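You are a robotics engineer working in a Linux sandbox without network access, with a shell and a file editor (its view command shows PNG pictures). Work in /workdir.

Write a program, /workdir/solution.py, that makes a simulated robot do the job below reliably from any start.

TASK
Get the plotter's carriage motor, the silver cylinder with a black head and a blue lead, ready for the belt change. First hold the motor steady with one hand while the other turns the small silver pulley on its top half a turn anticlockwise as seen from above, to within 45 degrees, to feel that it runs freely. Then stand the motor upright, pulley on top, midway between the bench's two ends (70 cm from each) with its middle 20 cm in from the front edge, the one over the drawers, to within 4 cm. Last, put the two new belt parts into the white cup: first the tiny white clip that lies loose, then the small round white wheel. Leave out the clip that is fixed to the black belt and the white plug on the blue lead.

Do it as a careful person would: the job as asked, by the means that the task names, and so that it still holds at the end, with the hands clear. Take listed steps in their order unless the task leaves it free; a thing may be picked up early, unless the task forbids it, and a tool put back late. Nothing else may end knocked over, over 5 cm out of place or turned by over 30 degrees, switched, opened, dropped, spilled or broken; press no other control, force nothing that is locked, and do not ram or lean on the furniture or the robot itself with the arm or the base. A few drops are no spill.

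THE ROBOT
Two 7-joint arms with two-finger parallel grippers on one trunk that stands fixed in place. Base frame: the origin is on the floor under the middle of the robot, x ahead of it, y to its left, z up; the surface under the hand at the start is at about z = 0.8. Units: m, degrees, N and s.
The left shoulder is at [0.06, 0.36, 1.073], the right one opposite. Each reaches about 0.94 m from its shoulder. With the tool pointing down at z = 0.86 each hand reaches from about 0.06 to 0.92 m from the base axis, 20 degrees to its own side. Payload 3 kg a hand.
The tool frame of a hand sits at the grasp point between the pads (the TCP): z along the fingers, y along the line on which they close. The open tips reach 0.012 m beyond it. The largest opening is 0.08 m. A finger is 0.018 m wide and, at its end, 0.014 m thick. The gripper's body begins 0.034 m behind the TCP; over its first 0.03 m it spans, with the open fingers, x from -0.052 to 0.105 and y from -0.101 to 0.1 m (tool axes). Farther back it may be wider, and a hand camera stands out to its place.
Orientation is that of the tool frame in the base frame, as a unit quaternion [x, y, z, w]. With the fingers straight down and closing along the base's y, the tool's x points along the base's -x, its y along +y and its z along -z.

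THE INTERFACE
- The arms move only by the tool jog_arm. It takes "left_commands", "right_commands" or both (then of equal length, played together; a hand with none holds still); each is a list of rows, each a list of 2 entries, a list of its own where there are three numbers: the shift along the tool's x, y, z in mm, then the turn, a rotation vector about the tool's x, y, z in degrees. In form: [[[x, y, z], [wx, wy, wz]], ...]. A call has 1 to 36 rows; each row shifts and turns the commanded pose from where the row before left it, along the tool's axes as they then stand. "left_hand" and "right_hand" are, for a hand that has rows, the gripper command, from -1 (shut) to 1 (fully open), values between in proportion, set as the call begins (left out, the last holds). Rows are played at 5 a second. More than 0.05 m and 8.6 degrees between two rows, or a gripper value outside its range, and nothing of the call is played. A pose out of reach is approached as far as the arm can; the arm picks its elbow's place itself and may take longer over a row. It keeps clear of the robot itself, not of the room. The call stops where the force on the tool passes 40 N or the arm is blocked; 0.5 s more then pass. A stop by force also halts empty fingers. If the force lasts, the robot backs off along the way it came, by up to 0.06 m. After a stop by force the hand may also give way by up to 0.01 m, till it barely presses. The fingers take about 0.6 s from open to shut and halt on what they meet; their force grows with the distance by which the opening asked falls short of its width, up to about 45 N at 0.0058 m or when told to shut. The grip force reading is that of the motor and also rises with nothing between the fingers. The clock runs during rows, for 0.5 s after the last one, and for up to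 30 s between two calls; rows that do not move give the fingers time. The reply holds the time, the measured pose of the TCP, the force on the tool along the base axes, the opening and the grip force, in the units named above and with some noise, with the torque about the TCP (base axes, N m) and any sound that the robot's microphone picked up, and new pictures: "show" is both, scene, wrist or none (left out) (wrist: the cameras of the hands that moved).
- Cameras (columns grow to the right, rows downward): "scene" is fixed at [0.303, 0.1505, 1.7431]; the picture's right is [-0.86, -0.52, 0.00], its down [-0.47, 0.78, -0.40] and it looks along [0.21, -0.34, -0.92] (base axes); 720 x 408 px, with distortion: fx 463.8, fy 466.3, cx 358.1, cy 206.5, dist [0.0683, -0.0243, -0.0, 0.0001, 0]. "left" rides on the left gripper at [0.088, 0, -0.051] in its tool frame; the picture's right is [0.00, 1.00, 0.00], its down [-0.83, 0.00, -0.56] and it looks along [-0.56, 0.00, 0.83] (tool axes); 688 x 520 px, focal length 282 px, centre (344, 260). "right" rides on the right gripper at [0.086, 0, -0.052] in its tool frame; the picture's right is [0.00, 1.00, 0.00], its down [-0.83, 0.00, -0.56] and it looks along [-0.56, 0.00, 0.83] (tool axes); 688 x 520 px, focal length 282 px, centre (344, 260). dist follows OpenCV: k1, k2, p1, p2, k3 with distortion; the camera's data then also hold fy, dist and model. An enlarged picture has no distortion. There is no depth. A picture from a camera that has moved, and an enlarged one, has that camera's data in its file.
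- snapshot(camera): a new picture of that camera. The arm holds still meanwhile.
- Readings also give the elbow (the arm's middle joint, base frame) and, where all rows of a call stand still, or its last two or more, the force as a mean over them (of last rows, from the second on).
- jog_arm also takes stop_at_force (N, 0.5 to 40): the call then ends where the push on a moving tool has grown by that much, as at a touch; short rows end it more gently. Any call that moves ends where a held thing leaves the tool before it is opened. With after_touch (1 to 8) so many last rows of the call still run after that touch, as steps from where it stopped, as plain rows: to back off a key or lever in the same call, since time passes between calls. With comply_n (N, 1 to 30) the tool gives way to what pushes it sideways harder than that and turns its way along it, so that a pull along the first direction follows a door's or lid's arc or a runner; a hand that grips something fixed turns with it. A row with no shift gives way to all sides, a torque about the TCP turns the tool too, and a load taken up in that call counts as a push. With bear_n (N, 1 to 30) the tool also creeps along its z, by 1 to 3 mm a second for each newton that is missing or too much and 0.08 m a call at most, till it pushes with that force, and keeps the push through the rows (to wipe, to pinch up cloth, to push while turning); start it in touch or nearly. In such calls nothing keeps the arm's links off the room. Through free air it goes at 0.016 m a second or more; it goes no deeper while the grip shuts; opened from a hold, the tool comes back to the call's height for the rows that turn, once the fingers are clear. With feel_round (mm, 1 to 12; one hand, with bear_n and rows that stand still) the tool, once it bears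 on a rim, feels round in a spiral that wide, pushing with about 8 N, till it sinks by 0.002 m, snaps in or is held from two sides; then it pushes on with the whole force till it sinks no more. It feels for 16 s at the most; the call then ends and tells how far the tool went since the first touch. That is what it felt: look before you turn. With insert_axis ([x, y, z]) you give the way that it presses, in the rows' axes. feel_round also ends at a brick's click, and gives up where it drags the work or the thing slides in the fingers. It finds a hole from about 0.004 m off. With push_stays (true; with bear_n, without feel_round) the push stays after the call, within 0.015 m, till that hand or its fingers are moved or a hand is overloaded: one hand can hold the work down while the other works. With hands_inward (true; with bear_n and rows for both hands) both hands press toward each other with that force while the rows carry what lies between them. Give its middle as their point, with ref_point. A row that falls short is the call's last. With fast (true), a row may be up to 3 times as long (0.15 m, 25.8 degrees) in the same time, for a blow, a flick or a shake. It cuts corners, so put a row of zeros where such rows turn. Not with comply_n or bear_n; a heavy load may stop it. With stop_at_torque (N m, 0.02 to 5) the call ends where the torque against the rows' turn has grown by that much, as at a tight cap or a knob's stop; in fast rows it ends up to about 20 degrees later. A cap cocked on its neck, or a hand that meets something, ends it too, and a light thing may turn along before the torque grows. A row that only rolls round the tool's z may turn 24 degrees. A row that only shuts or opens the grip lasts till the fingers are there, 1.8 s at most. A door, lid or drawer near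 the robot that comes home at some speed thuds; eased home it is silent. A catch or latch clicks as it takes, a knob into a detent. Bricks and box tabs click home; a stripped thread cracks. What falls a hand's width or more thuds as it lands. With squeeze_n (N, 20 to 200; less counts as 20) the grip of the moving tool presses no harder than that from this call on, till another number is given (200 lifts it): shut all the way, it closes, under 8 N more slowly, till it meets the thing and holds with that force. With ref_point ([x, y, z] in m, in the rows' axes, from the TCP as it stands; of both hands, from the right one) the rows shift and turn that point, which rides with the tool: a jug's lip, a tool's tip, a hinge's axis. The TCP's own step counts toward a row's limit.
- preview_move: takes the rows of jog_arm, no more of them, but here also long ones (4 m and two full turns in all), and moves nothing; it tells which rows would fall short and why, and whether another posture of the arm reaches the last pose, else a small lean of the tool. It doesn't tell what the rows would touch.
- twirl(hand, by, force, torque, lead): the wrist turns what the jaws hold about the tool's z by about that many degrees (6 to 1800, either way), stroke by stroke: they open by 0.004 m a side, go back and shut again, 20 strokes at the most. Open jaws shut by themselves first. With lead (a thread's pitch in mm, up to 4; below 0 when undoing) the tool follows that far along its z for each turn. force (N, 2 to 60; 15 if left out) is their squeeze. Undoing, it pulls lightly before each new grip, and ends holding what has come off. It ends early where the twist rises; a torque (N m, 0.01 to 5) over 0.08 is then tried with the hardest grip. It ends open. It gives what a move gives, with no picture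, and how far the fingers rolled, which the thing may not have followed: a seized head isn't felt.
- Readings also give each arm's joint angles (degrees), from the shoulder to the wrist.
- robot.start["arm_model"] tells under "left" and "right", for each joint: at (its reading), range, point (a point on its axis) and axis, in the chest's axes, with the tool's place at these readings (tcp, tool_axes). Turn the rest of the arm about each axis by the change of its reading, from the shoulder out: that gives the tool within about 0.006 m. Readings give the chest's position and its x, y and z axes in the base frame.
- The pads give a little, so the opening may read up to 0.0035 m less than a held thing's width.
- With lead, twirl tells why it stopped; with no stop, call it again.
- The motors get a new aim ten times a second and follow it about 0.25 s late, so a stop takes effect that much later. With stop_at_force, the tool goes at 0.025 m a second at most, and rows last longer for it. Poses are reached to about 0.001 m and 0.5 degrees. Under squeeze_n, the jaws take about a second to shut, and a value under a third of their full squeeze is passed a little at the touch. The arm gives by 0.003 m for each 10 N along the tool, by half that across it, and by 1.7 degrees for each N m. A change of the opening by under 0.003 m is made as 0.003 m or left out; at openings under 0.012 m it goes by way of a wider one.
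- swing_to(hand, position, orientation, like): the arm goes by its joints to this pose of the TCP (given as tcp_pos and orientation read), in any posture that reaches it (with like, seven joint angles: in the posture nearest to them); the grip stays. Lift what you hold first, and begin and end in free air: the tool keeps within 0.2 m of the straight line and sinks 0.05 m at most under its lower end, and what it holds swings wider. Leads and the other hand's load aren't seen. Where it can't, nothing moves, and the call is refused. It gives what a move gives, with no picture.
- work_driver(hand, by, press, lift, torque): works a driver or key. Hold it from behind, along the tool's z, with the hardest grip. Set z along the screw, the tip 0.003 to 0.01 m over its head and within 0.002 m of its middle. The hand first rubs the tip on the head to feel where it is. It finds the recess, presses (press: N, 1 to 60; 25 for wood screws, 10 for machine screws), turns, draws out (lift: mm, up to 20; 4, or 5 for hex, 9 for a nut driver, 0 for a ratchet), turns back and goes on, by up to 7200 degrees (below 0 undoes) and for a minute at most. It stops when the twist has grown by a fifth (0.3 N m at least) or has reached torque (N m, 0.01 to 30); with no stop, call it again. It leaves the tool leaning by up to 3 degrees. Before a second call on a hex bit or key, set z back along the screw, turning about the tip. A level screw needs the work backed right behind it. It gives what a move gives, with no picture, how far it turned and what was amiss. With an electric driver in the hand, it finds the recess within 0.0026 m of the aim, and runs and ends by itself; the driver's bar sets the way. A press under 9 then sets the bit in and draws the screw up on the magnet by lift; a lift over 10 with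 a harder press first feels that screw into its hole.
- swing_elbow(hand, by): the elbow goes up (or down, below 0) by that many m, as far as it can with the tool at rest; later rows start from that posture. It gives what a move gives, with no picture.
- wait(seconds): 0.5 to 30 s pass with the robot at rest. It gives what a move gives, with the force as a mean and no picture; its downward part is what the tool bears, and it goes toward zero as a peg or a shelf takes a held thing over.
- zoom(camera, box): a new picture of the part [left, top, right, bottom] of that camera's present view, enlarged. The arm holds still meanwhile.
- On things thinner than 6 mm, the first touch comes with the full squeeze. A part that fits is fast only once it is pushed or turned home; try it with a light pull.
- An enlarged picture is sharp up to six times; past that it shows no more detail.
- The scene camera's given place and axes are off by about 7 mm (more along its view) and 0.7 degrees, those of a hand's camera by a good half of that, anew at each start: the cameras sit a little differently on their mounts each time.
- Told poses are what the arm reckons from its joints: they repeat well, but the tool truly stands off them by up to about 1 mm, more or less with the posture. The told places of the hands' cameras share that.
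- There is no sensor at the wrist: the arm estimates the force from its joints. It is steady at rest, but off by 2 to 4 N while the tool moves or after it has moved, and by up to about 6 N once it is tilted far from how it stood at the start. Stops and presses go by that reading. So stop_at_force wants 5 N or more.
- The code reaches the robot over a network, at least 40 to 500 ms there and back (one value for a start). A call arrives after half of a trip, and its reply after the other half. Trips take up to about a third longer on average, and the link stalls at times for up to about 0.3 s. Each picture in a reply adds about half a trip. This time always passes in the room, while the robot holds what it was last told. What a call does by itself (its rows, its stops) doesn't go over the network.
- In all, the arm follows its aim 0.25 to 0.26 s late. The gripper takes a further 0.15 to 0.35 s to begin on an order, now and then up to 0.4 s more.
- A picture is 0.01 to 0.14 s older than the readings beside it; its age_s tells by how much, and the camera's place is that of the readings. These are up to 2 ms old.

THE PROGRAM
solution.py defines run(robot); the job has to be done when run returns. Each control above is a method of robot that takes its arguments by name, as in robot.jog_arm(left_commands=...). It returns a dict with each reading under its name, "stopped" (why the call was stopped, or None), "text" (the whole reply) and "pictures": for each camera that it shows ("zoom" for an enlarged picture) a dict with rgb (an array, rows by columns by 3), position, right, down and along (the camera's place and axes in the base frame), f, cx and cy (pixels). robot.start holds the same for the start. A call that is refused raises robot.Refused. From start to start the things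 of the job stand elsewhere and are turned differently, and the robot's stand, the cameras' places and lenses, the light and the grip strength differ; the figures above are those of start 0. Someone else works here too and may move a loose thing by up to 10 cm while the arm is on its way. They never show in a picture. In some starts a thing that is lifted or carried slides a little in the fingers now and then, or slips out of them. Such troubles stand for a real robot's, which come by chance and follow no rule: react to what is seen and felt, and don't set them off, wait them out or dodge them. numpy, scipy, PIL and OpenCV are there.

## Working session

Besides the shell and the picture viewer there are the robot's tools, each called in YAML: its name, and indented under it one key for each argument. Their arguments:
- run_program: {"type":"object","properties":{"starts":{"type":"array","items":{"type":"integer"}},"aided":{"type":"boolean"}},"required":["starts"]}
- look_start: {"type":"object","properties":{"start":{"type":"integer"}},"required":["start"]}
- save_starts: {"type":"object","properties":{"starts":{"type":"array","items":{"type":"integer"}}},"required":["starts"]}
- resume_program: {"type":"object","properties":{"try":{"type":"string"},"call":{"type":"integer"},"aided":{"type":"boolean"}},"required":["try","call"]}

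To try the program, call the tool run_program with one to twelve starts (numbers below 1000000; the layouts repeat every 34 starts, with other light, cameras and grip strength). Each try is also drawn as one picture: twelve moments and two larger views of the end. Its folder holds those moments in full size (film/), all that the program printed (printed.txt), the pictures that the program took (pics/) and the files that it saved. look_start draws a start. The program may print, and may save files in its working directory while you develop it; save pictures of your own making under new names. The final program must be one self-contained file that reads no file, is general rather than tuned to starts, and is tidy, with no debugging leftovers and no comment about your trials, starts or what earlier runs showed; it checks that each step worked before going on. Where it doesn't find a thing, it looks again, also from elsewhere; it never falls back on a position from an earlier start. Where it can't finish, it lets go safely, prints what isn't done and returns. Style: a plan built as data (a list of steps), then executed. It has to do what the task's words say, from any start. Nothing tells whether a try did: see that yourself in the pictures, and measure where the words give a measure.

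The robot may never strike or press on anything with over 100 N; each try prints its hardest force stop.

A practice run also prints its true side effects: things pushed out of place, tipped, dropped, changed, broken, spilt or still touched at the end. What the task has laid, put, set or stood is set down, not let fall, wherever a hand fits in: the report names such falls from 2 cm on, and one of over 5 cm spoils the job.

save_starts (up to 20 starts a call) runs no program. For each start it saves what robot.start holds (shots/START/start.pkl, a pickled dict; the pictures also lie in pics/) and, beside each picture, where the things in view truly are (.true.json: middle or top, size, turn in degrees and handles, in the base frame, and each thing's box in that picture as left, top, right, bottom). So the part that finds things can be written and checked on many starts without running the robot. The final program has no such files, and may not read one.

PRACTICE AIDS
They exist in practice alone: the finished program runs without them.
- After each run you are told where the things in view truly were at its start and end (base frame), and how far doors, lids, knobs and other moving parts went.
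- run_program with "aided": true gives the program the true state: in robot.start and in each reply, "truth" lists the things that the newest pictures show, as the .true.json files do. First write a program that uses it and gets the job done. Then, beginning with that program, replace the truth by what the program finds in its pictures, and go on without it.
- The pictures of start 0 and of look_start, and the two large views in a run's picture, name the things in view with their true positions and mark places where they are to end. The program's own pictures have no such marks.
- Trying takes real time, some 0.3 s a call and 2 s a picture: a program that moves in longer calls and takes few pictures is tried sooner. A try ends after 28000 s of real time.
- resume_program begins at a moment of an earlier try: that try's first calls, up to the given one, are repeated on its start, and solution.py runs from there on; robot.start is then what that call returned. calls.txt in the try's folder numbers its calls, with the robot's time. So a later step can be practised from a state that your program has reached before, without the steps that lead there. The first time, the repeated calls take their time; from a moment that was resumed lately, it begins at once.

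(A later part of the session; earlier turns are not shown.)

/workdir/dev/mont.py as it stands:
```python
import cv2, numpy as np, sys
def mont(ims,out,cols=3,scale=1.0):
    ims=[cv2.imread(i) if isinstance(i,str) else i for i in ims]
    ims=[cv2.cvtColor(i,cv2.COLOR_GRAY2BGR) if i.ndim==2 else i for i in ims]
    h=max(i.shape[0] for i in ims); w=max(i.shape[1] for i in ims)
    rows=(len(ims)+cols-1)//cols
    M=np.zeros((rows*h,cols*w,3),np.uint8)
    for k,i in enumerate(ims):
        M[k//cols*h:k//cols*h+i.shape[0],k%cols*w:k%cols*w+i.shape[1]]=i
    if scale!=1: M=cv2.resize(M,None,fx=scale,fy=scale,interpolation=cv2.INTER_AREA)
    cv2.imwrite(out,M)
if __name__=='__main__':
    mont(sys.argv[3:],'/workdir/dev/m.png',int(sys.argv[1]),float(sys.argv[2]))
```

View /workdir/runs/019_start2043/film.png

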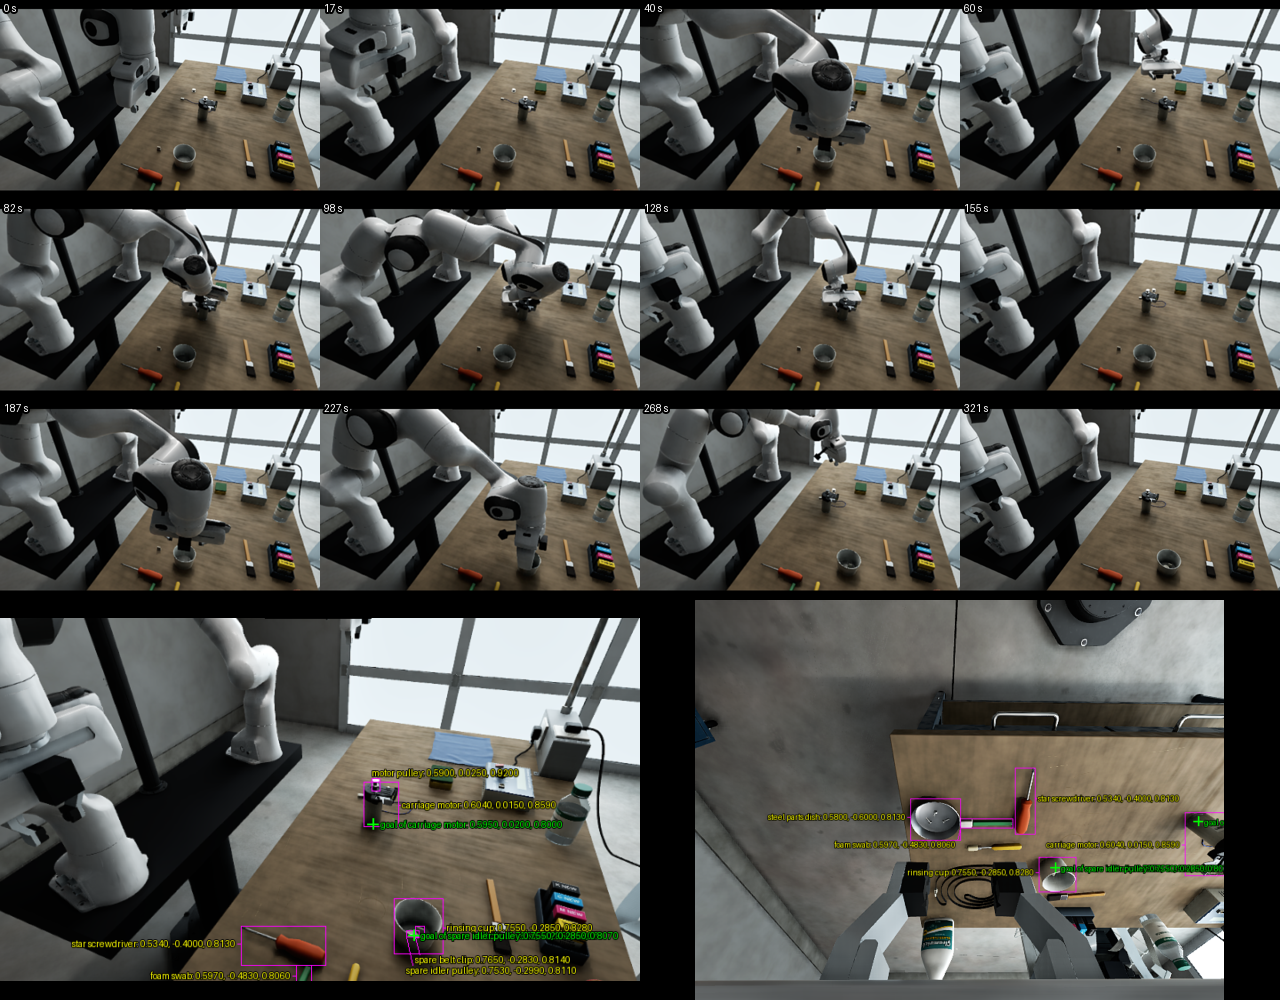

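View /workdir/runs/019_start2047/film.png

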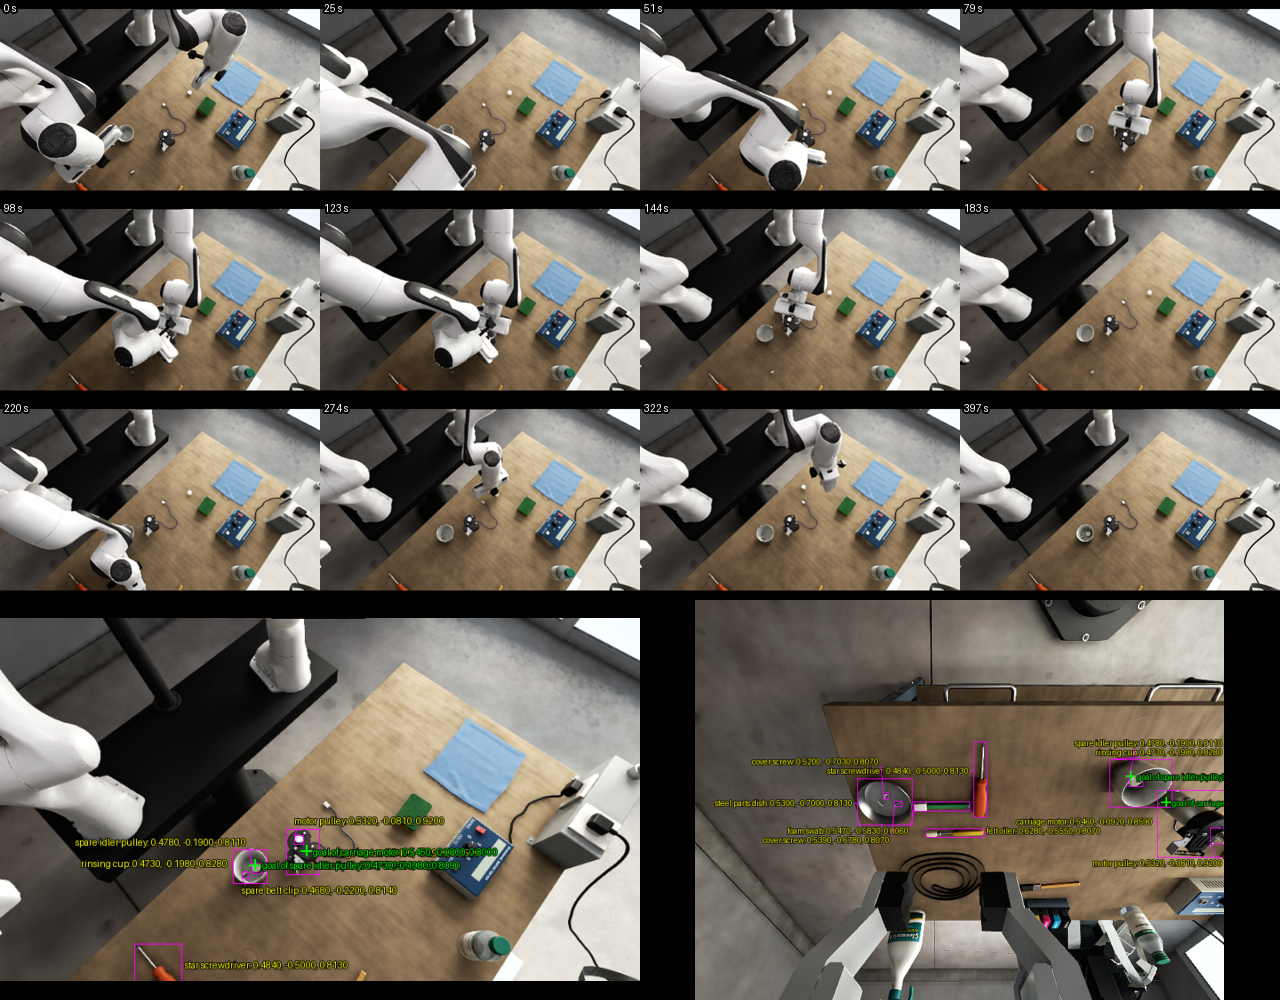

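run_program:
  starts: [2052,2053,2054,2055,2056,2057,2058,2059,2060,2061,2062,2063]

```text
start 2052: the program ran to its end; ended at 290 s after 170 calls; force stops 0; side effects: none; picture: runs/020_start2052/film.png
truly, at the start (base frame, m): carriage motor middle [0.648, -0.016, 0.859], turned -90.0 degrees; motor pulley middle [0.633, -0.006, 0.92], turned to -0.0 degrees (shut 0.0, open 360.0); service bench top [0.67, 0.02, 0.8], turned -90.0 degrees; spare belt clip middle [0.48, -0.346, 0.81], turned 94.0 degrees; rinsing cup middle [0.57, -0.316, 0.828], turned 19.0 degrees; spare idler pulley middle [0.559, 0.278, 0.807], turned -19.0 degrees; left mount screw middle [0.627, 0.016, 0.908], turned -90.0 degrees; rear mount screw middle [0.664, 0.008, 0.908], turned -90.0 degrees; right mount screw middle [0.64, -0.024, 0.908], turned -90.0 degrees; motor lead plug middle [0.492, 0.119, 0.806], turned 90.0 degrees; motor lead middle [0.611, 0.098, 0.803]; tension spring middle [0.686, -0.029, 0.912], turned -90.0 degrees; star screwdriver middle [0.484, -0.4, 0.813], turned -90.0 degrees; sponge middle [0.685, 0.3, 0.816]; felt oiler middle [0.628, -0.455, 0.807], turned -87.0 degrees; foam swab middle [0.548, -0.483, 0.806], turned -90.0 degrees
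truly, at the end (base frame, m): carriage motor middle [0.56, 0.013, 0.859], turned -74.0 degrees; motor pulley middle [0.543, 0.019, 0.92], turned to 178.3 degrees (shut 0.0, open 360.0); service bench top [0.67, 0.02, 0.8], turned -90.0 degrees; spare belt clip middle [0.58, -0.313, 0.814], turned 111.0 degrees; rinsing cup middle [0.57, -0.316, 0.828], turned 19.0 degrees; spare idler pulley middle [0.561, -0.32, 0.811], turned -34.0 degrees; cover screw middle [0.52, -0.603, 0.807], turned -135.0 degrees; steel parts dish middle [0.53, -0.6, 0.813], turned -90.0 degrees; cover screw middle [0.539, -0.578, 0.807], turned -130.0 degrees; cover screw middle [0.54, -0.619, 0.807], turned 100.0 degrees; foam swab middle [0.548, -0.483, 0.806], turned -90.0 degrees; star screwdriver middle [0.484, -0.4, 0.813], turned -90.0 degrees
truly, parts that move: motor pulley turns from 0 (shut) to 360 (open) degrees: -0 at the start, -0.4 to 178.3 on the way, 178.3 at the end; volts dial turns from 0 (shut) to 240 (open) degrees: 0 at the start, 0 to 0 on the way, 0 at the end; tester power switch turns from -12 (shut) to 12 (open) degrees: -12 at the start, -12 to -12 on the way, -12 at the end; middle bench drawer slides from 0 (shut) to 330 (open) mm: 0 at the start, 0 to 0 on the way, 0 at the end; right bench drawer slides from 0 (shut) to 330 (open) mm: 0 at the start, 0 to 0 on the way, 0 at the end
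The job is done.

start 2053: the program ran to its end; ended at 310 s after 167 calls; force stops 0; side effects: none; picture: runs/020_start2053/film.png
truly, at the start (base frame, m): carriage motor middle [0.591, 0.005, 0.859], turned -88.0 degrees; motor pulley middle [0.576, 0.014, 0.92], turned to -0.0 degrees (shut 0.0, open 360.0); service bench top [0.62, -0.03, 0.8], turned -90.0 degrees; spare belt clip middle [0.579, -0.35, 0.81], turned -34.0 degrees; rinsing cup middle [0.573, -0.256, 0.828], turned -115.0 degrees; spare idler pulley middle [0.488, 0.084, 0.807], turned -47.0 degrees; rear mount screw middle [0.607, 0.029, 0.908], turned -88.0 degrees; left mount screw middle [0.569, 0.036, 0.908], turned -88.0 degrees; tension spring middle [0.63, -0.007, 0.912], turned -88.0 degrees; right mount screw middle [0.584, -0.004, 0.908], turned -88.0 degrees; sponge middle [0.635, 0.25, 0.816]; volts dial middle [0.794, 0.255, 0.861], turned to 0.0 degrees (shut 0.0, open 240.0); star screwdriver middle [0.434, -0.45, 0.813], turned -90.0 degrees; motor lead middle [0.551, 0.117, 0.803]; tester power switch middle [0.789, 0.311, 0.855], turned to -12.0 degrees (shut -12.0, open 12.0); felt oiler middle [0.578, -0.505, 0.807], turned -87.0 degrees
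truly, at the end (base frame, m): carriage motor middle [0.499, -0.033, 0.859], turned -88.0 degrees; motor pulley middle [0.484, -0.023, 0.92], turned to 172.8 degrees (shut 0.0, open 360.0); service bench top [0.62, -0.03, 0.8], turned -90.0 degrees; spare belt clip middle [0.572, -0.266, 0.812], turned -9.0 degrees; rinsing cup middle [0.573, -0.256, 0.828], turned -115.0 degrees; spare idler pulley middle [0.576, -0.245, 0.814], turned 10.0 degrees; star screwdriver middle [0.434, -0.45, 0.813], turned -90.0 degrees; foam swab middle [0.497, -0.533, 0.806], turned -90.0 degrees; cover screw middle [0.47, -0.653, 0.807], turned -135.0 degrees; cover screw middle [0.489, -0.628, 0.807], turned -130.0 degrees; steel parts dish middle [0.48, -0.65, 0.813], turned -90.0 degrees; cover screw middle [0.49, -0.669, 0.807], turned 100.0 degrees; felt oiler middle [0.578, -0.505, 0.807], turned -87.0 degrees
truly, parts that move: motor pulley turns from 0 (shut) to 360 (open) degrees: -0 at the start, -1.8 to 172.8 on the way, 172.8 at the end; volts dial turns from 0 (shut) to 240 (open) degrees: 0 at the start, 0 to 0 on the way, 0 at the end; tester power switch turns from -12 (shut) to 12 (open) degrees: -12 at the start, -12 to -12 on the way, -12 at the end; middle bench drawer slides from 0 (shut) to 330 (open) mm: 0 at the start, 0 to 0 on the way, 0 at the end; right bench drawer slides from 0 (shut) to 330 (open) mm: 0 at the start, 0 to 0 on the way, 0 at the end
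The job is done.

start 2054: the program ran to its end; ended at 294 s after 170 calls; force stops 0; side effects: none; picture: runs/020_start2054/film.png
truly, at the start (base frame, m): carriage motor middle [0.652, 0.002, 0.859], turned -97.0 degrees; motor pulley middle [0.639, 0.014, 0.92], turned to -0.0 degrees (shut 0.0, open 360.0); service bench top [0.67, 0.02, 0.8], turned -90.0 degrees; spare belt clip middle [0.574, -0.084, 0.81], turned -172.0 degrees; rinsing cup middle [0.738, -0.18, 0.828], turned 123.0 degrees; spare idler pulley middle [0.536, 0.269, 0.807], turned 132.0 degrees; left mount screw middle [0.636, 0.037, 0.908], turned -97.0 degrees; tension spring middle [0.688, -0.016, 0.912], turned -97.0 degrees; right mount screw middle [0.643, -0.005, 0.908], turned -97.0 degrees; motor lead plug middle [0.515, 0.157, 0.806], turned 82.0 degrees; rear mount screw middle [0.671, 0.024, 0.908], turned -97.0 degrees; sponge middle [0.685, 0.3, 0.816]; motor lead middle [0.63, 0.12, 0.803]; star screwdriver middle [0.484, -0.4, 0.813], turned -90.0 degrees; felt oiler middle [0.628, -0.455, 0.807], turned -87.0 degrees; dusting brush middle [0.845, -0.171, 0.804], turned -82.0 degrees
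truly, at the end (base frame, m): carriage motor middle [0.546, 0.016, 0.859], turned -97.0 degrees; motor pulley middle [0.533, 0.028, 0.92], turned to 165.8 degrees (shut 0.0, open 360.0); service bench top [0.67, 0.02, 0.8], turned -90.0 degrees; spare belt clip middle [0.739, -0.174, 0.814], turned 159.0 degrees; rinsing cup middle [0.738, -0.179, 0.828], turned 124.0 degrees; spare idler pulley middle [0.754, -0.183, 0.814], turned 64.0 degrees; cover screw middle [0.52, -0.603, 0.807], turned -135.0 degrees; steel parts dish middle [0.53, -0.6, 0.813], turned -90.0 degrees; cover screw middle [0.539, -0.578, 0.807], turned -130.0 degrees; cover screw middle [0.54, -0.619, 0.807], turned 100.0 degrees; foam swab middle [0.548, -0.483, 0.806], turned -90.0 degrees; star screwdriver middle [0.484, -0.4, 0.813], turned -90.0 degrees
truly, parts that move: motor pulley turns from 0 (shut) to 360 (open) degrees: -0 at the start, -3.9 to 166.2 on the way, 165.8 at the end; volts dial turns from 0 (shut) to 240 (open) degrees: 0 at the start, 0 to 0 on the way, 0 at the end; tester power switch turns from -12 (shut) to 12 (open) degrees: -12 at the start, -12 to -12 on the way, -12 at the end; middle bench drawer slides from 0 (shut) to 330 (open) mm: 0 at the start, 0 to 0 on the way, 0 at the end; right bench drawer slides from 0 (shut) to 330 (open) mm: 0 at the start, 0 to 0 on the way, 0 at the end
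The job is done.

start 2055: the program ran to its end; ended at 359 s after 181 calls; force stops 0; side effects: none; picture: runs/020_start2055/film.png
truly, at the start (base frame, m): carriage motor middle [0.598, -0.066, 0.859], turned -90.0 degrees; motor pulley middle [0.583, -0.056, 0.92], turned to -0.0 degrees (shut 0.0, open 360.0); service bench top [0.62, -0.03, 0.8], turned -90.0 degrees; spare belt clip middle [0.662, -0.14, 0.81], turned 164.0 degrees; rinsing cup middle [0.435, -0.209, 0.828], turned -96.0 degrees; spare idler pulley middle [0.497, 0.215, 0.807], turned 123.0 degrees; sponge middle [0.635, 0.25, 0.816]; volts dial middle [0.794, 0.255, 0.861], turned to 0.0 degrees (shut 0.0, open 240.0); tester power switch middle [0.789, 0.311, 0.855], turned to -12.0 degrees (shut -12.0, open 12.0); left mount screw middle [0.577, -0.034, 0.908], turned -90.0 degrees; rear mount screw middle [0.614, -0.042, 0.908], turned -90.0 degrees; motor tester middle [0.815, 0.25, 0.829], turned -90.0 degrees; motor lead middle [0.561, 0.048, 0.803]; star screwdriver middle [0.434, -0.45, 0.813], turned -90.0 degrees; tension spring middle [0.636, -0.079, 0.912], turned -90.0 degrees; right mount screw middle [0.59, -0.074, 0.908], turned -90.0 degrees
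truly, at the end (base frame, m): carriage motor middle [0.504, -0.038, 0.859], turned -90.0 degrees; motor pulley middle [0.489, -0.028, 0.92], turned to 187.5 degrees (shut 0.0, open 360.0); service bench top [0.62, -0.03, 0.8], turned -90.0 degrees; spare belt clip middle [0.437, -0.198, 0.814], turned 169.0 degrees; rinsing cup middle [0.435, -0.209, 0.828], turned -95.0 degrees; spare idler pulley middle [0.439, -0.225, 0.811], turned -28.0 degrees; star screwdriver middle [0.434, -0.45, 0.813], turned -90.0 degrees; foam swab middle [0.498, -0.533, 0.806], turned -90.0 degrees; cover screw middle [0.47, -0.653, 0.807], turned -135.0 degrees; cover screw middle [0.489, -0.628, 0.807], turned -130.0 degrees; steel parts dish middle [0.48, -0.65, 0.813], turned -90.0 degrees; cover screw middle [0.49, -0.669, 0.807], turned 100.0 degrees; felt oiler middle [0.578, -0.505, 0.807], turned -87.0 degrees
truly, parts that move: motor pulley turns from 0 (shut) to 360 (open) degrees: -0 at the start, -1.8 to 187.5 on the way, 187.5 at the end; volts dial turns from 0 (shut) to 240 (open) degrees: 0 at the start, 0 to 0 on the way, 0 at the end; tester power switch turns from -12 (shut) to 12 (open) degrees: -12 at the start, -12 to -12 on the way, -12 at the end; middle bench drawer slides from 0 (shut) to 330 (open) mm: 0 at the start, 0 to 0 on the way, 0 at the end; left bench drawer slides from 0 (shut) to 330 (open) mm: 0 at the start, 0 to 0 on the way, 0 at the end
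The job is done.

start 2056: the program ran to its end; ended at 314 s after 175 calls; force stops 0; side effects: none; picture: runs/020_start2056/film.png
truly, at the start (base frame, m): carriage motor middle [0.599, -0.037, 0.859], turned -156.0 degrees; motor pulley middle [0.602, -0.02, 0.92], turned to -0.0 degrees (shut 0.0, open 360.0); service bench top [0.62, 0.02, 0.8], turned -90.0 degrees; spare belt clip middle [0.484, -0.292, 0.81], turned -2.0 degrees; rinsing cup middle [0.418, -0.208, 0.828], turned -148.0 degrees; spare idler pulley middle [0.517, 0.288, 0.807], turned -119.0 degrees; left mount screw middle [0.62, -0.005, 0.908], turned -156.0 degrees; right mount screw middle [0.589, -0.034, 0.908], turned -156.0 degrees; motor lead plug middle [0.658, 0.16, 0.806], turned 24.0 degrees; rear mount screw middle [0.628, -0.042, 0.908], turned -156.0 degrees; sponge middle [0.635, 0.3, 0.816]; tension spring middle [0.603, -0.078, 0.912], turned -156.0 degrees; volts dial middle [0.794, 0.305, 0.861], turned to 0.0 degrees (shut 0.0, open 240.0); motor lead middle [0.688, 0.043, 0.803]; tester power switch middle [0.789, 0.361, 0.855], turned to -12.0 degrees (shut -12.0, open 12.0); star screwdriver middle [0.434, -0.4, 0.813], turned -90.0 degrees
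truly, at the end (base frame, m): carriage motor middle [0.493, 0.003, 0.859], turned -156.0 degrees; motor pulley middle [0.496, 0.02, 0.92], turned to 177.4 degrees (shut 0.0, open 360.0); service bench top [0.62, 0.02, 0.8], turned -90.0 degrees; spare belt clip middle [0.473, -0.13, 0.814], turned 45.0 degrees; rinsing cup middle [0.49, -0.142, 0.828], turned -146.0 degrees; spare idler pulley middle [0.5, -0.159, 0.811], turned 106.0 degrees; cover screw middle [0.47, -0.603, 0.807], turned -135.0 degrees; steel parts dish middle [0.48, -0.6, 0.813], turned -90.0 degrees; cover screw middle [0.489, -0.578, 0.807], turned -130.0 degrees; cover screw middle [0.49, -0.619, 0.807], turned 100.0 degrees; foam swab middle [0.497, -0.483, 0.806], turned -90.0 degrees; star screwdriver middle [0.434, -0.4, 0.813], turned -90.0 degrees; felt oiler middle [0.578, -0.455, 0.807], turned -87.0 degrees
truly, parts that move: motor pulley turns from 0 (shut) to 360 (open) degrees: -0 at the start, -1.5 to 177.4 on the way, 177.4 at the end; volts dial turns from 0 (shut) to 240 (open) degrees: 0 at the start, 0 to 0 on the way, 0 at the end; tester power switch turns from -12 (shut) to 12 (open) degrees: -12 at the start, -12 to -12 on the way, -12 at the end; middle bench drawer slides from 0 (shut) to 330 (open) mm: 0 at the start, 0 to 0 on the way, 0 at the end; right bench drawer slides from 0 (shut) to 330 (open) mm: 0 at the start, 0 to 0 on the way, 0 at the end
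The job is done.

start 2057: the program ran to its end; ended at 289 s after 170 calls; force stops 0; side effects: none; picture: runs/020_start2057/film.png
truly, at the start (base frame, m): carriage motor middle [0.632, -0.031, 0.859], turned -120.0 degrees; motor pulley middle [0.624, -0.015, 0.92], turned to -0.0 degrees (shut 0.0, open 360.0); service bench top [0.67, -0.03, 0.8], turned -90.0 degrees; spare belt clip middle [0.492, -0.27, 0.81], turned 38.0 degrees; rinsing cup middle [0.67, -0.352, 0.828], turned -18.0 degrees; spare idler pulley middle [0.544, 0.269, 0.807], turned -168.0 degrees; left mount screw middle [0.63, 0.007, 0.908], turned -120.0 degrees; rear mount screw middle [0.658, -0.019, 0.908], turned -120.0 degrees; right mount screw middle [0.621, -0.034, 0.908], turned -120.0 degrees; tension spring middle [0.658, -0.062, 0.912], turned -120.0 degrees; star screwdriver middle [0.484, -0.45, 0.813], turned -90.0 degrees; sponge middle [0.685, 0.25, 0.816]; motor lead middle [0.658, 0.085, 0.803]; volts dial middle [0.844, 0.255, 0.861], turned to 0.0 degrees (shut 0.0, open 240.0); motor lead plug middle [0.566, 0.164, 0.806], turned 59.0 degrees; tester power switch middle [0.839, 0.311, 0.855], turned to -12.0 degrees (shut -12.0, open 12.0)
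truly, at the end (base frame, m): carriage motor middle [0.542, -0.044, 0.859], turned -120.0 degrees; motor pulley middle [0.535, -0.028, 0.92], turned to 174.4 degrees (shut 0.0, open 360.0); service bench top [0.67, -0.03, 0.8], turned -90.0 degrees; spare belt clip middle [0.661, -0.335, 0.814], turned 29.0 degrees; rinsing cup middle [0.668, -0.347, 0.828], turned -18.0 degrees; spare idler pulley middle [0.684, -0.348, 0.811], turned 147.0 degrees; star screwdriver middle [0.484, -0.45, 0.813], turned -90.0 degrees; cover screw middle [0.52, -0.653, 0.807], turned -135.0 degrees; foam swab middle [0.548, -0.533, 0.806], turned -90.0 degrees; steel parts dish middle [0.53, -0.65, 0.813], turned -90.0 degrees; cover screw middle [0.539, -0.628, 0.807], turned -130.0 degrees; cover screw middle [0.54, -0.669, 0.807], turned 100.0 degrees; felt oiler middle [0.628, -0.505, 0.807], turned -87.0 degrees
truly, parts that move: motor pulley turns from 0 (shut) to 360 (open) degrees: -0 at the start, -0.7 to 174.5 on the way, 174.4 at the end; volts dial turns from 0 (shut) to 240 (open) degrees: 0 at the start, 0 to 0 on the way, 0 at the end; tester power switch turns from -12 (shut) to 12 (open) degrees: -12 at the start, -12 to -12 on the way, -12 at the end; middle bench drawer slides from 0 (shut) to 330 (open) mm: 0 at the start, 0 to 0 on the way, 0 at the end
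The job is done.

start 2058: the program ran to its end; ended at 394 s after 210 calls; force stops 0; side effects: none; picture: runs/020_start2058/film.png
truly, at the start (base frame, m): carriage motor middle [0.598, -0.016, 0.859], turned -90.0 degrees; motor pulley middle [0.583, -0.006, 0.92], turned to -0.0 degrees (shut 0.0, open 360.0); service bench top [0.62, 0.02, 0.8], turned -90.0 degrees; spare belt clip middle [0.706, -0.037, 0.81], turned -69.0 degrees; rinsing cup middle [0.452, -0.257, 0.828], turned 26.0 degrees; spare idler pulley middle [0.503, 0.294, 0.807], turned -29.0 degrees; left mount screw middle [0.577, 0.016, 0.908], turned -90.0 degrees; right mount screw middle [0.59, -0.024, 0.908], turned -90.0 degrees; rear mount screw middle [0.614, 0.008, 0.908], turned -90.0 degrees; motor lead plug middle [0.442, 0.119, 0.806], turned 90.0 degrees; tension spring middle [0.636, -0.029, 0.912], turned -90.0 degrees; sponge middle [0.635, 0.3, 0.816]; motor lead middle [0.561, 0.098, 0.803]; star screwdriver middle [0.434, -0.4, 0.813], turned -90.0 degrees; volts dial middle [0.794, 0.305, 0.861], turned to 0.0 degrees (shut 0.0, open 240.0); tester power switch middle [0.789, 0.361, 0.855], turned to -12.0 degrees (shut -12.0, open 12.0)
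truly, at the end (base frame, m): carriage motor middle [0.501, 0.011, 0.859], turned -90.0 degrees; motor pulley middle [0.487, 0.021, 0.92], turned to 178.3 degrees (shut 0.0, open 360.0); service bench top [0.62, 0.02, 0.8], turned -90.0 degrees; spare belt clip middle [0.46, -0.255, 0.814], turned -91.0 degrees; rinsing cup middle [0.452, -0.257, 0.828], turned 26.0 degrees; spare idler pulley middle [0.455, -0.256, 0.832], turned -68.0 degrees; cover screw middle [0.47, -0.603, 0.807], turned -135.0 degrees; steel parts dish middle [0.48, -0.6, 0.813], turned -90.0 degrees; cover screw middle [0.489, -0.578, 0.807], turned -130.0 degrees; cover screw middle [0.49, -0.619, 0.807], turned 100.0 degrees; foam swab middle [0.498, -0.483, 0.806], turned -90.0 degrees; star screwdriver middle [0.434, -0.4, 0.813], turned -90.0 degrees; felt oiler middle [0.578, -0.455, 0.807], turned -87.0 degrees
truly, parts that move: motor pulley turns from 0 (shut) to 360 (open) degrees: -0 at the start, -0.5 to 178.3 on the way, 178.3 at the end; volts dial turns from 0 (shut) to 240 (open) degrees: 0 at the start, 0 to 0 on the way, 0 at the end; tester power switch turns from -12 (shut) to 12 (open) degrees: -12 at the start, -12 to -12 on the way, -12 at the end; middle bench drawer slides from 0 (shut) to 330 (open) mm: 0 at the start, 0 to 0 on the way, 0 at the end; right bench drawer slides from 0 (shut) to 330 (open) mm: 0 at the start, 0 to 0 on the way, 0 at the end
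put the wheel into the cup: the fingers did not close on the wheel
The job is done.

start 2059: the program ran to its end; ended at 366 s after 173 calls; force stops 0; side effects: none; picture: runs/020_start2059/film.png
truly, at the start (base frame, m): carriage motor middle [0.597, -0.066, 0.859], turned -90.0 degrees; motor pulley middle [0.583, -0.056, 0.92], turned to -0.0 degrees (shut 0.0, open 360.0); service bench top [0.62, -0.03, 0.8], turned -90.0 degrees; spare belt clip middle [0.446, -0.14, 0.81], turned 65.0 degrees; rinsing cup middle [0.489, -0.356, 0.828], turned 22.0 degrees; spare idler pulley middle [0.519, 0.154, 0.807], turned 44.0 degrees; star screwdriver middle [0.434, -0.45, 0.813], turned -90.0 degrees; left mount screw middle [0.577, -0.034, 0.908], turned -90.0 degrees; felt oiler middle [0.578, -0.505, 0.807], turned -87.0 degrees; foam swab middle [0.497, -0.533, 0.806], turned -90.0 degrees; right mount screw middle [0.59, -0.074, 0.908], turned -90.0 degrees; motor lead plug middle [0.442, 0.069, 0.806], turned 90.0 degrees; rear mount screw middle [0.614, -0.042, 0.908], turned -90.0 degrees; tension spring middle [0.636, -0.08, 0.912], turned -90.0 degrees; motor lead middle [0.561, 0.048, 0.803]; cover screw middle [0.489, -0.628, 0.807], turned -130.0 degrees
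truly, at the end (base frame, m): carriage motor middle [0.503, -0.037, 0.859], turned -91.0 degrees; motor pulley middle [0.488, -0.027, 0.92], turned to 170.4 degrees (shut 0.0, open 360.0); service bench top [0.62, -0.03, 0.8], turned -90.0 degrees; spare belt clip middle [0.506, -0.345, 0.814], turned 69.0 degrees; rinsing cup middle [0.489, -0.356, 0.828], turned 22.0 degrees; spare idler pulley middle [0.475, -0.367, 0.811], turned -82.0 degrees; star screwdriver middle [0.434, -0.45, 0.813], turned -90.0 degrees; foam swab middle [0.497, -0.533, 0.806], turned -90.0 degrees; cover screw middle [0.47, -0.653, 0.807], turned -135.0 degrees; cover screw middle [0.489, -0.628, 0.807], turned -130.0 degrees; steel parts dish middle [0.48, -0.65, 0.813], turned -90.0 degrees; cover screw middle [0.49, -0.669, 0.807], turned 100.0 degrees; felt oiler middle [0.578, -0.505, 0.807], turned -87.0 degrees
truly, parts that move: motor pulley turns from 0 (shut) to 360 (open) degrees: -0 at the start, -1.3 to 170.4 on the way, 170.4 at the end; volts dial turns from 0 (shut) to 240 (open) degrees: 0 at the start, 0 to 0 on the way, 0 at the end; tester power switch turns from -12 (shut) to 12 (open) degrees: -12 at the start, -12 to -12 on the way, -12 at the end; middle bench drawer slides from 0 (shut) to 330 (open) mm: 0 at the start, 0 to 0 on the way, 0 at the end
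The job is done.

start 2060: the program ran to its end; ended at 349 s after 201 calls; force stops 0; side effects: none; picture: runs/020_start2060/film.png
truly, at the start (base frame, m): carriage motor middle [0.698, -0.035, 0.859], turned -72.0 degrees; motor pulley middle [0.681, -0.03, 0.92], turned to -0.0 degrees (shut 0.0, open 360.0); service bench top [0.72, -0.03, 0.8], turned -90.0 degrees; spare belt clip middle [0.695, -0.386, 0.81], turned -128.0 degrees; rinsing cup middle [0.631, -0.288, 0.828], turned -148.0 degrees; spare idler pulley middle [0.61, 0.243, 0.807], turned -156.0 degrees; left mount screw middle [0.669, -0.011, 0.908], turned -72.0 degrees; rear mount screw middle [0.706, -0.007, 0.908], turned -72.0 degrees; tension spring middle [0.739, -0.036, 0.912], turned -72.0 degrees; star screwdriver middle [0.534, -0.45, 0.813], turned -90.0 degrees; motor lead middle [0.628, 0.061, 0.803]; sponge middle [0.735, 0.25, 0.816]; foam swab middle [0.598, -0.533, 0.806], turned -90.0 degrees; motor lead plug middle [0.508, 0.044, 0.806], turned 108.0 degrees; volts dial middle [0.894, 0.255, 0.861], turned to 0.0 degrees (shut 0.0, open 240.0); felt oiler middle [0.678, -0.505, 0.807], turned -87.0 degrees
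truly, at the end (base frame, m): carriage motor middle [0.602, -0.042, 0.859], turned -72.0 degrees; motor pulley middle [0.586, -0.037, 0.92], turned to 175.3 degrees (shut 0.0, open 360.0); service bench top [0.72, -0.03, 0.8], turned -90.0 degrees; spare belt clip middle [0.61, -0.281, 0.814], turned -113.0 degrees; rinsing cup middle [0.63, -0.287, 0.828], turned -148.0 degrees; spare idler pulley middle [0.641, -0.284, 0.811], turned 144.0 degrees; star screwdriver middle [0.534, -0.45, 0.813], turned -90.0 degrees; foam swab middle [0.598, -0.533, 0.806], turned -90.0 degrees; steel parts dish middle [0.58, -0.65, 0.813], turned -90.0 degrees
truly, parts that move: motor pulley turns from 0 (shut) to 360 (open) degrees: -0 at the start, -0.7 to 175.3 on the way, 175.3 at the end; volts dial turns from 0 (shut) to 240 (open) degrees: 0 at the start, 0 to 0 on the way, 0 at the end; tester power switch turns from -12 (shut) to 12 (open) degrees: -12 at the start, -12 to -12 on the way, -12 at the end; middle bench drawer slides from 0 (shut) to 330 (open) mm: 0 at the start, 0 to 0 on the way, 0 at the end
put the wheel into the cup: stopped in row 11 (right hand): the held thing left the tool; the commanded pose is now the measured one
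The job is done.

start 2061: the program ran to its end; ended at 346 s after 165 calls; force stops 0; side effects: none; picture: runs/020_start2061/film.png
truly, at the start (base frame, m): carriage motor middle [0.703, -0.063, 0.859], turned -95.0 degrees; motor pulley middle [0.69, -0.051, 0.92], turned to -0.0 degrees (shut 0.0, open 360.0); service bench top [0.72, -0.08, 0.8], turned -90.0 degrees; spare belt clip middle [0.674, -0.464, 0.81], turned 15.0 degrees; rinsing cup middle [0.601, -0.371, 0.828], turned -86.0 degrees; spare idler pulley middle [0.589, 0.024, 0.807], turned -175.0 degrees; rear mount screw middle [0.722, -0.04, 0.908], turned -95.0 degrees; tension spring middle [0.74, -0.08, 0.912], turned -95.0 degrees; motor lead plug middle [0.561, 0.086, 0.806], turned 84.0 degrees; star screwdriver middle [0.534, -0.5, 0.813], turned -90.0 degrees; motor lead middle [0.678, 0.054, 0.803]; foam swab middle [0.598, -0.583, 0.806], turned -90.0 degrees; sponge middle [0.735, 0.2, 0.816]; felt oiler middle [0.678, -0.555, 0.807], turned -87.0 degrees; right bench drawer middle [0.56, -0.501, 0.691], slid to 0.0 (shut 0.0, open 0.33)
truly, at the end (base frame, m): carriage motor middle [0.602, -0.098, 0.859], turned -95.0 degrees; motor pulley middle [0.589, -0.087, 0.92], turned to 170.7 degrees (shut 0.0, open 360.0); service bench top [0.72, -0.08, 0.8], turned -90.0 degrees; spare belt clip middle [0.604, -0.377, 0.814], turned 8.0 degrees; rinsing cup middle [0.601, -0.371, 0.828], turned -86.0 degrees; spare idler pulley middle [0.593, -0.356, 0.811], turned -168.0 degrees; star screwdriver middle [0.534, -0.5, 0.813], turned -90.0 degrees; foam swab middle [0.598, -0.583, 0.806], turned -90.0 degrees; cover screw middle [0.57, -0.703, 0.807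], turned -135.0 degrees; cover screw middle [0.589, -0.678, 0.807], turned -130.0 degrees; steel parts dish middle [0.58, -0.7, 0.813], turned -90.0 degrees; cover screw middle [0.59, -0.719, 0.807], turned 100.0 degrees
truly, parts that move: motor pulley turns from 0 (shut) to 360 (open) degrees: -0 at the start, -2.8 to 170.7 on the way, 170.7 at the end; right bench drawer slides from 0 (shut) to 330 (open) mm: 0 at the start, 0 to 0 on the way, 0 at the end; tester power switch turns from -12 (shut) to 12 (open) degrees: -12 at the start, -12 to -12 on the way, -12 at the end; volts dial turns from 0 (shut) to 240 (open) degrees: 0 at the start, 0 to 0 on the way, 0 at the end; middle bench drawer slides from 0 (shut) to 330 (open) mm: 0 at the start, 0 to 0 on the way, 0 at the end
The job is done.

start 2062: the program ran to its end; ended at 321 s after 181 calls; force stops 0; side effects: none; picture: runs/020_start2062/film.png
truly, at the start (base frame, m): carriage motor middle [0.645, 0.022, 0.859], turned -90.0 degrees; motor pulley middle [0.631, 0.032, 0.92], turned to -0.0 degrees (shut 0.0, open 360.0); service bench top [0.67, 0.02, 0.8], turned -90.0 degrees; spare belt clip middle [0.781, -0.246, 0.81], turned -137.0 degrees; rinsing cup middle [0.542, -0.241, 0.828], turned 89.0 degrees; spare idler pulley middle [0.537, 0.198, 0.807], turned -147.0 degrees; left mount screw middle [0.625, 0.055, 0.908], turned -90.0 degrees; rear mount screw middle [0.662, 0.046, 0.908], turned -90.0 degrees; right mount screw middle [0.638, 0.014, 0.908], turned -90.0 degrees; sponge middle [0.685, 0.3, 0.816]; tension spring middle [0.684, 0.009, 0.912], turned -90.0 degrees; motor lead middle [0.61, 0.136, 0.803]; motor lead plug middle [0.491,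 0.159, 0.806], turned 89.0 degrees; star screwdriver middle [0.484, -0.4, 0.813], turned -90.0 degrees; volts dial middle [0.844, 0.305, 0.861], turned to 0.0 degrees (shut 0.0, open 240.0); tester power switch middle [0.839, 0.361, 0.855], turned to -12.0 degrees (shut -12.0, open 12.0)
truly, at the end (base frame, m): carriage motor middle [0.552, 0.018, 0.859], turned -91.0 degrees; motor pulley middle [0.538, 0.028, 0.92], turned to 179.2 degrees (shut 0.0, open 360.0); service bench top [0.67, 0.02, 0.8], turned -90.0 degrees; spare belt clip middle [0.547, -0.26, 0.814], turned -176.0 degrees; rinsing cup middle [0.54, -0.24, 0.828], turned 90.0 degrees; spare idler pulley middle [0.54, -0.231, 0.811], turned -127.0 degrees; cover screw middle [0.52, -0.603, 0.807], turned -135.0 degrees; steel parts dish middle [0.53, -0.6, 0.813], turned -90.0 degrees; cover screw middle [0.539, -0.578, 0.807], turned -130.0 degrees; cover screw middle [0.54, -0.619, 0.807], turned 100.0 degrees; foam swab middle [0.548, -0.483, 0.806], turned -90.0 degrees; star screwdriver middle [0.484, -0.4, 0.813], turned -90.0 degrees
truly, parts that move: motor pulley turns from 0 (shut) to 360 (open) degrees: -0 at the start, -0.5 to 179.2 on the way, 179.2 at the end; volts dial turns from 0 (shut) to 240 (open) degrees: 0 at the start, 0 to 0 on the way, 0 at the end; tester power switch turns from -12 (shut) to 12 (open) degrees: -12 at the start, -12 to -12 on the way, -12 at the end; middle bench drawer slides from 0 (shut) to 330 (open) mm: 0 at the start, 0 to 0 on the way, 0 at the end; right bench drawer slides from 0 (shut) to 330 (open) mm: 0 at the start, 0 to 0 on the way, 0 at the end; left bench drawer slides from 0 (shut) to 330 (open) mm: 0 at the start, 0 to 0 on the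 way, 0 at the end
The job is done.

start 2063: the program ran to its end; ended at 377 s after 196 calls; force stops 0; side effects: none; picture: runs/020_start2063/film.png
truly, at the start (base frame, m): carriage motor middle [0.648, -0.016, 0.859], turned -90.0 degrees; motor pulley middle [0.633, -0.006, 0.92], turned to -0.0 degrees (shut 0.0, open 360.0); service bench top [0.67, 0.02, 0.8], turned -90.0 degrees; spare belt clip middle [0.763, -0.106, 0.81], turned -28.0 degrees; rinsing cup middle [0.564, -0.265, 0.828], turned 139.0 degrees; spare idler pulley middle [0.551, 0.118, 0.807], turned -2.0 degrees; motor lead plug middle [0.492, 0.119, 0.806], turned 90.0 degrees; left mount screw middle [0.627, 0.016, 0.908], turned -90.0 degrees; rear mount screw middle [0.664, 0.008, 0.908], turned -90.0 degrees; motor lead middle [0.61, 0.097, 0.803]; right mount screw middle [0.64, -0.024, 0.908], turned -90.0 degrees; sponge middle [0.685, 0.3, 0.816]; tension spring middle [0.686, -0.029, 0.912], turned -90.0 degrees; star screwdriver middle [0.484, -0.4, 0.813], turned -90.0 degrees; felt oiler middle [0.628, -0.455, 0.807], turned -87.0 degrees; foam swab middle [0.548, -0.483, 0.806], turned -90.0 degrees
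truly, at the end (base frame, m): carriage motor middle [0.549, 0.012, 0.859], turned -90.0 degrees; motor pulley middle [0.534, 0.022, 0.92], turned to 178.9 degrees (shut 0.0, open 360.0); service bench top [0.67, 0.02, 0.8], turned -90.0 degrees; spare belt clip middle [0.576, -0.246, 0.814], turned -41.0 degrees; rinsing cup middle [0.564, -0.265, 0.828], turned 139.0 degrees; spare idler pulley middle [0.564, -0.271, 0.811], turned -16.0 degrees; cover screw middle [0.52, -0.603, 0.807], turned -135.0 degrees; steel parts dish middle [0.53, -0.6, 0.813], turned -90.0 degrees; cover screw middle [0.539, -0.578, 0.807], turned -130.0 degrees; cover screw middle [0.54, -0.619, 0.807], turned 100.0 degrees; foam swab middle [0.548, -0.483, 0.806], turned -90.0 degrees; star screwdriver middle [0.484, -0.4, 0.813], turned -90.0 degrees
truly, parts that move: motor pulley turns from 0 (shut) to 360 (open) degrees: -0 at the start, -0.1 to 178.9 on the way, 178.9 at the end; volts dial turns from 0 (shut) to 240 (open) degrees: 0 at the start, 0 to 0 on the way, 0 at the end; tester power switch turns from -12 (shut) to 12 (open) degrees: -12 at the start, -12 to -12 on the way, -12 at the end; middle bench drawer slides from 0 (shut) to 330 (open) mm: 0 at the start, 0 to 0 on the way, 0 at the end; right bench drawer slides from 0 (shut) to 330 (open) mm: 0 at the start, 0 to 0 on the way, 0 at the end
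The job is done.
```

```bash
cd /workdir/runs/020_start2058; ls pics | tail -42 | grep png | tr '\n' ' '; sed -n '140,152p' calls.txt | cut -c1-140; python3 - <<'E'
import glob,cv2,sys,os
sys.path.insert(0,'/workdir/dev')
from mont import mont
F=sorted(glob.glob('pics/*.png'))[-20:]
ims=[]
for f in F:
    im=cv2.imread(f); cv2.putText(im,os.path.basename(f),(5,35),0,1.1,(0,0,255),2); ims.append(im)
mont(ims,'/workdir/dev/m.png',5,0.45)
E
```

```text
154_right.png 155_zoom.png 161_right.png 167_right.png 175_right.png 177_zoom.png 180_right.png 181_zoom.png 186_left.png 187_zoom.png 193_left.png 205_right.png 206_zoom.png 212_left.png 215_left.png 216_zoom.png 222_left.png 229_left.png 240_right.png 241_zoom.png 244_right.png 140 266.8 s jog_arm
141 268.7 s jog_arm
142 270.5 s jog_arm
143 273.1 s jog_arm
144 273.4 s preview_move
145 275.2 s jog_arm
146 275.5 s snapshot
147 276.1 s zoom
148 276.6 s preview_move
149 277.6 s jog_arm
150 277.9 s snapshot
151 278.4 s zoom
152 278.9 s preview_move
```

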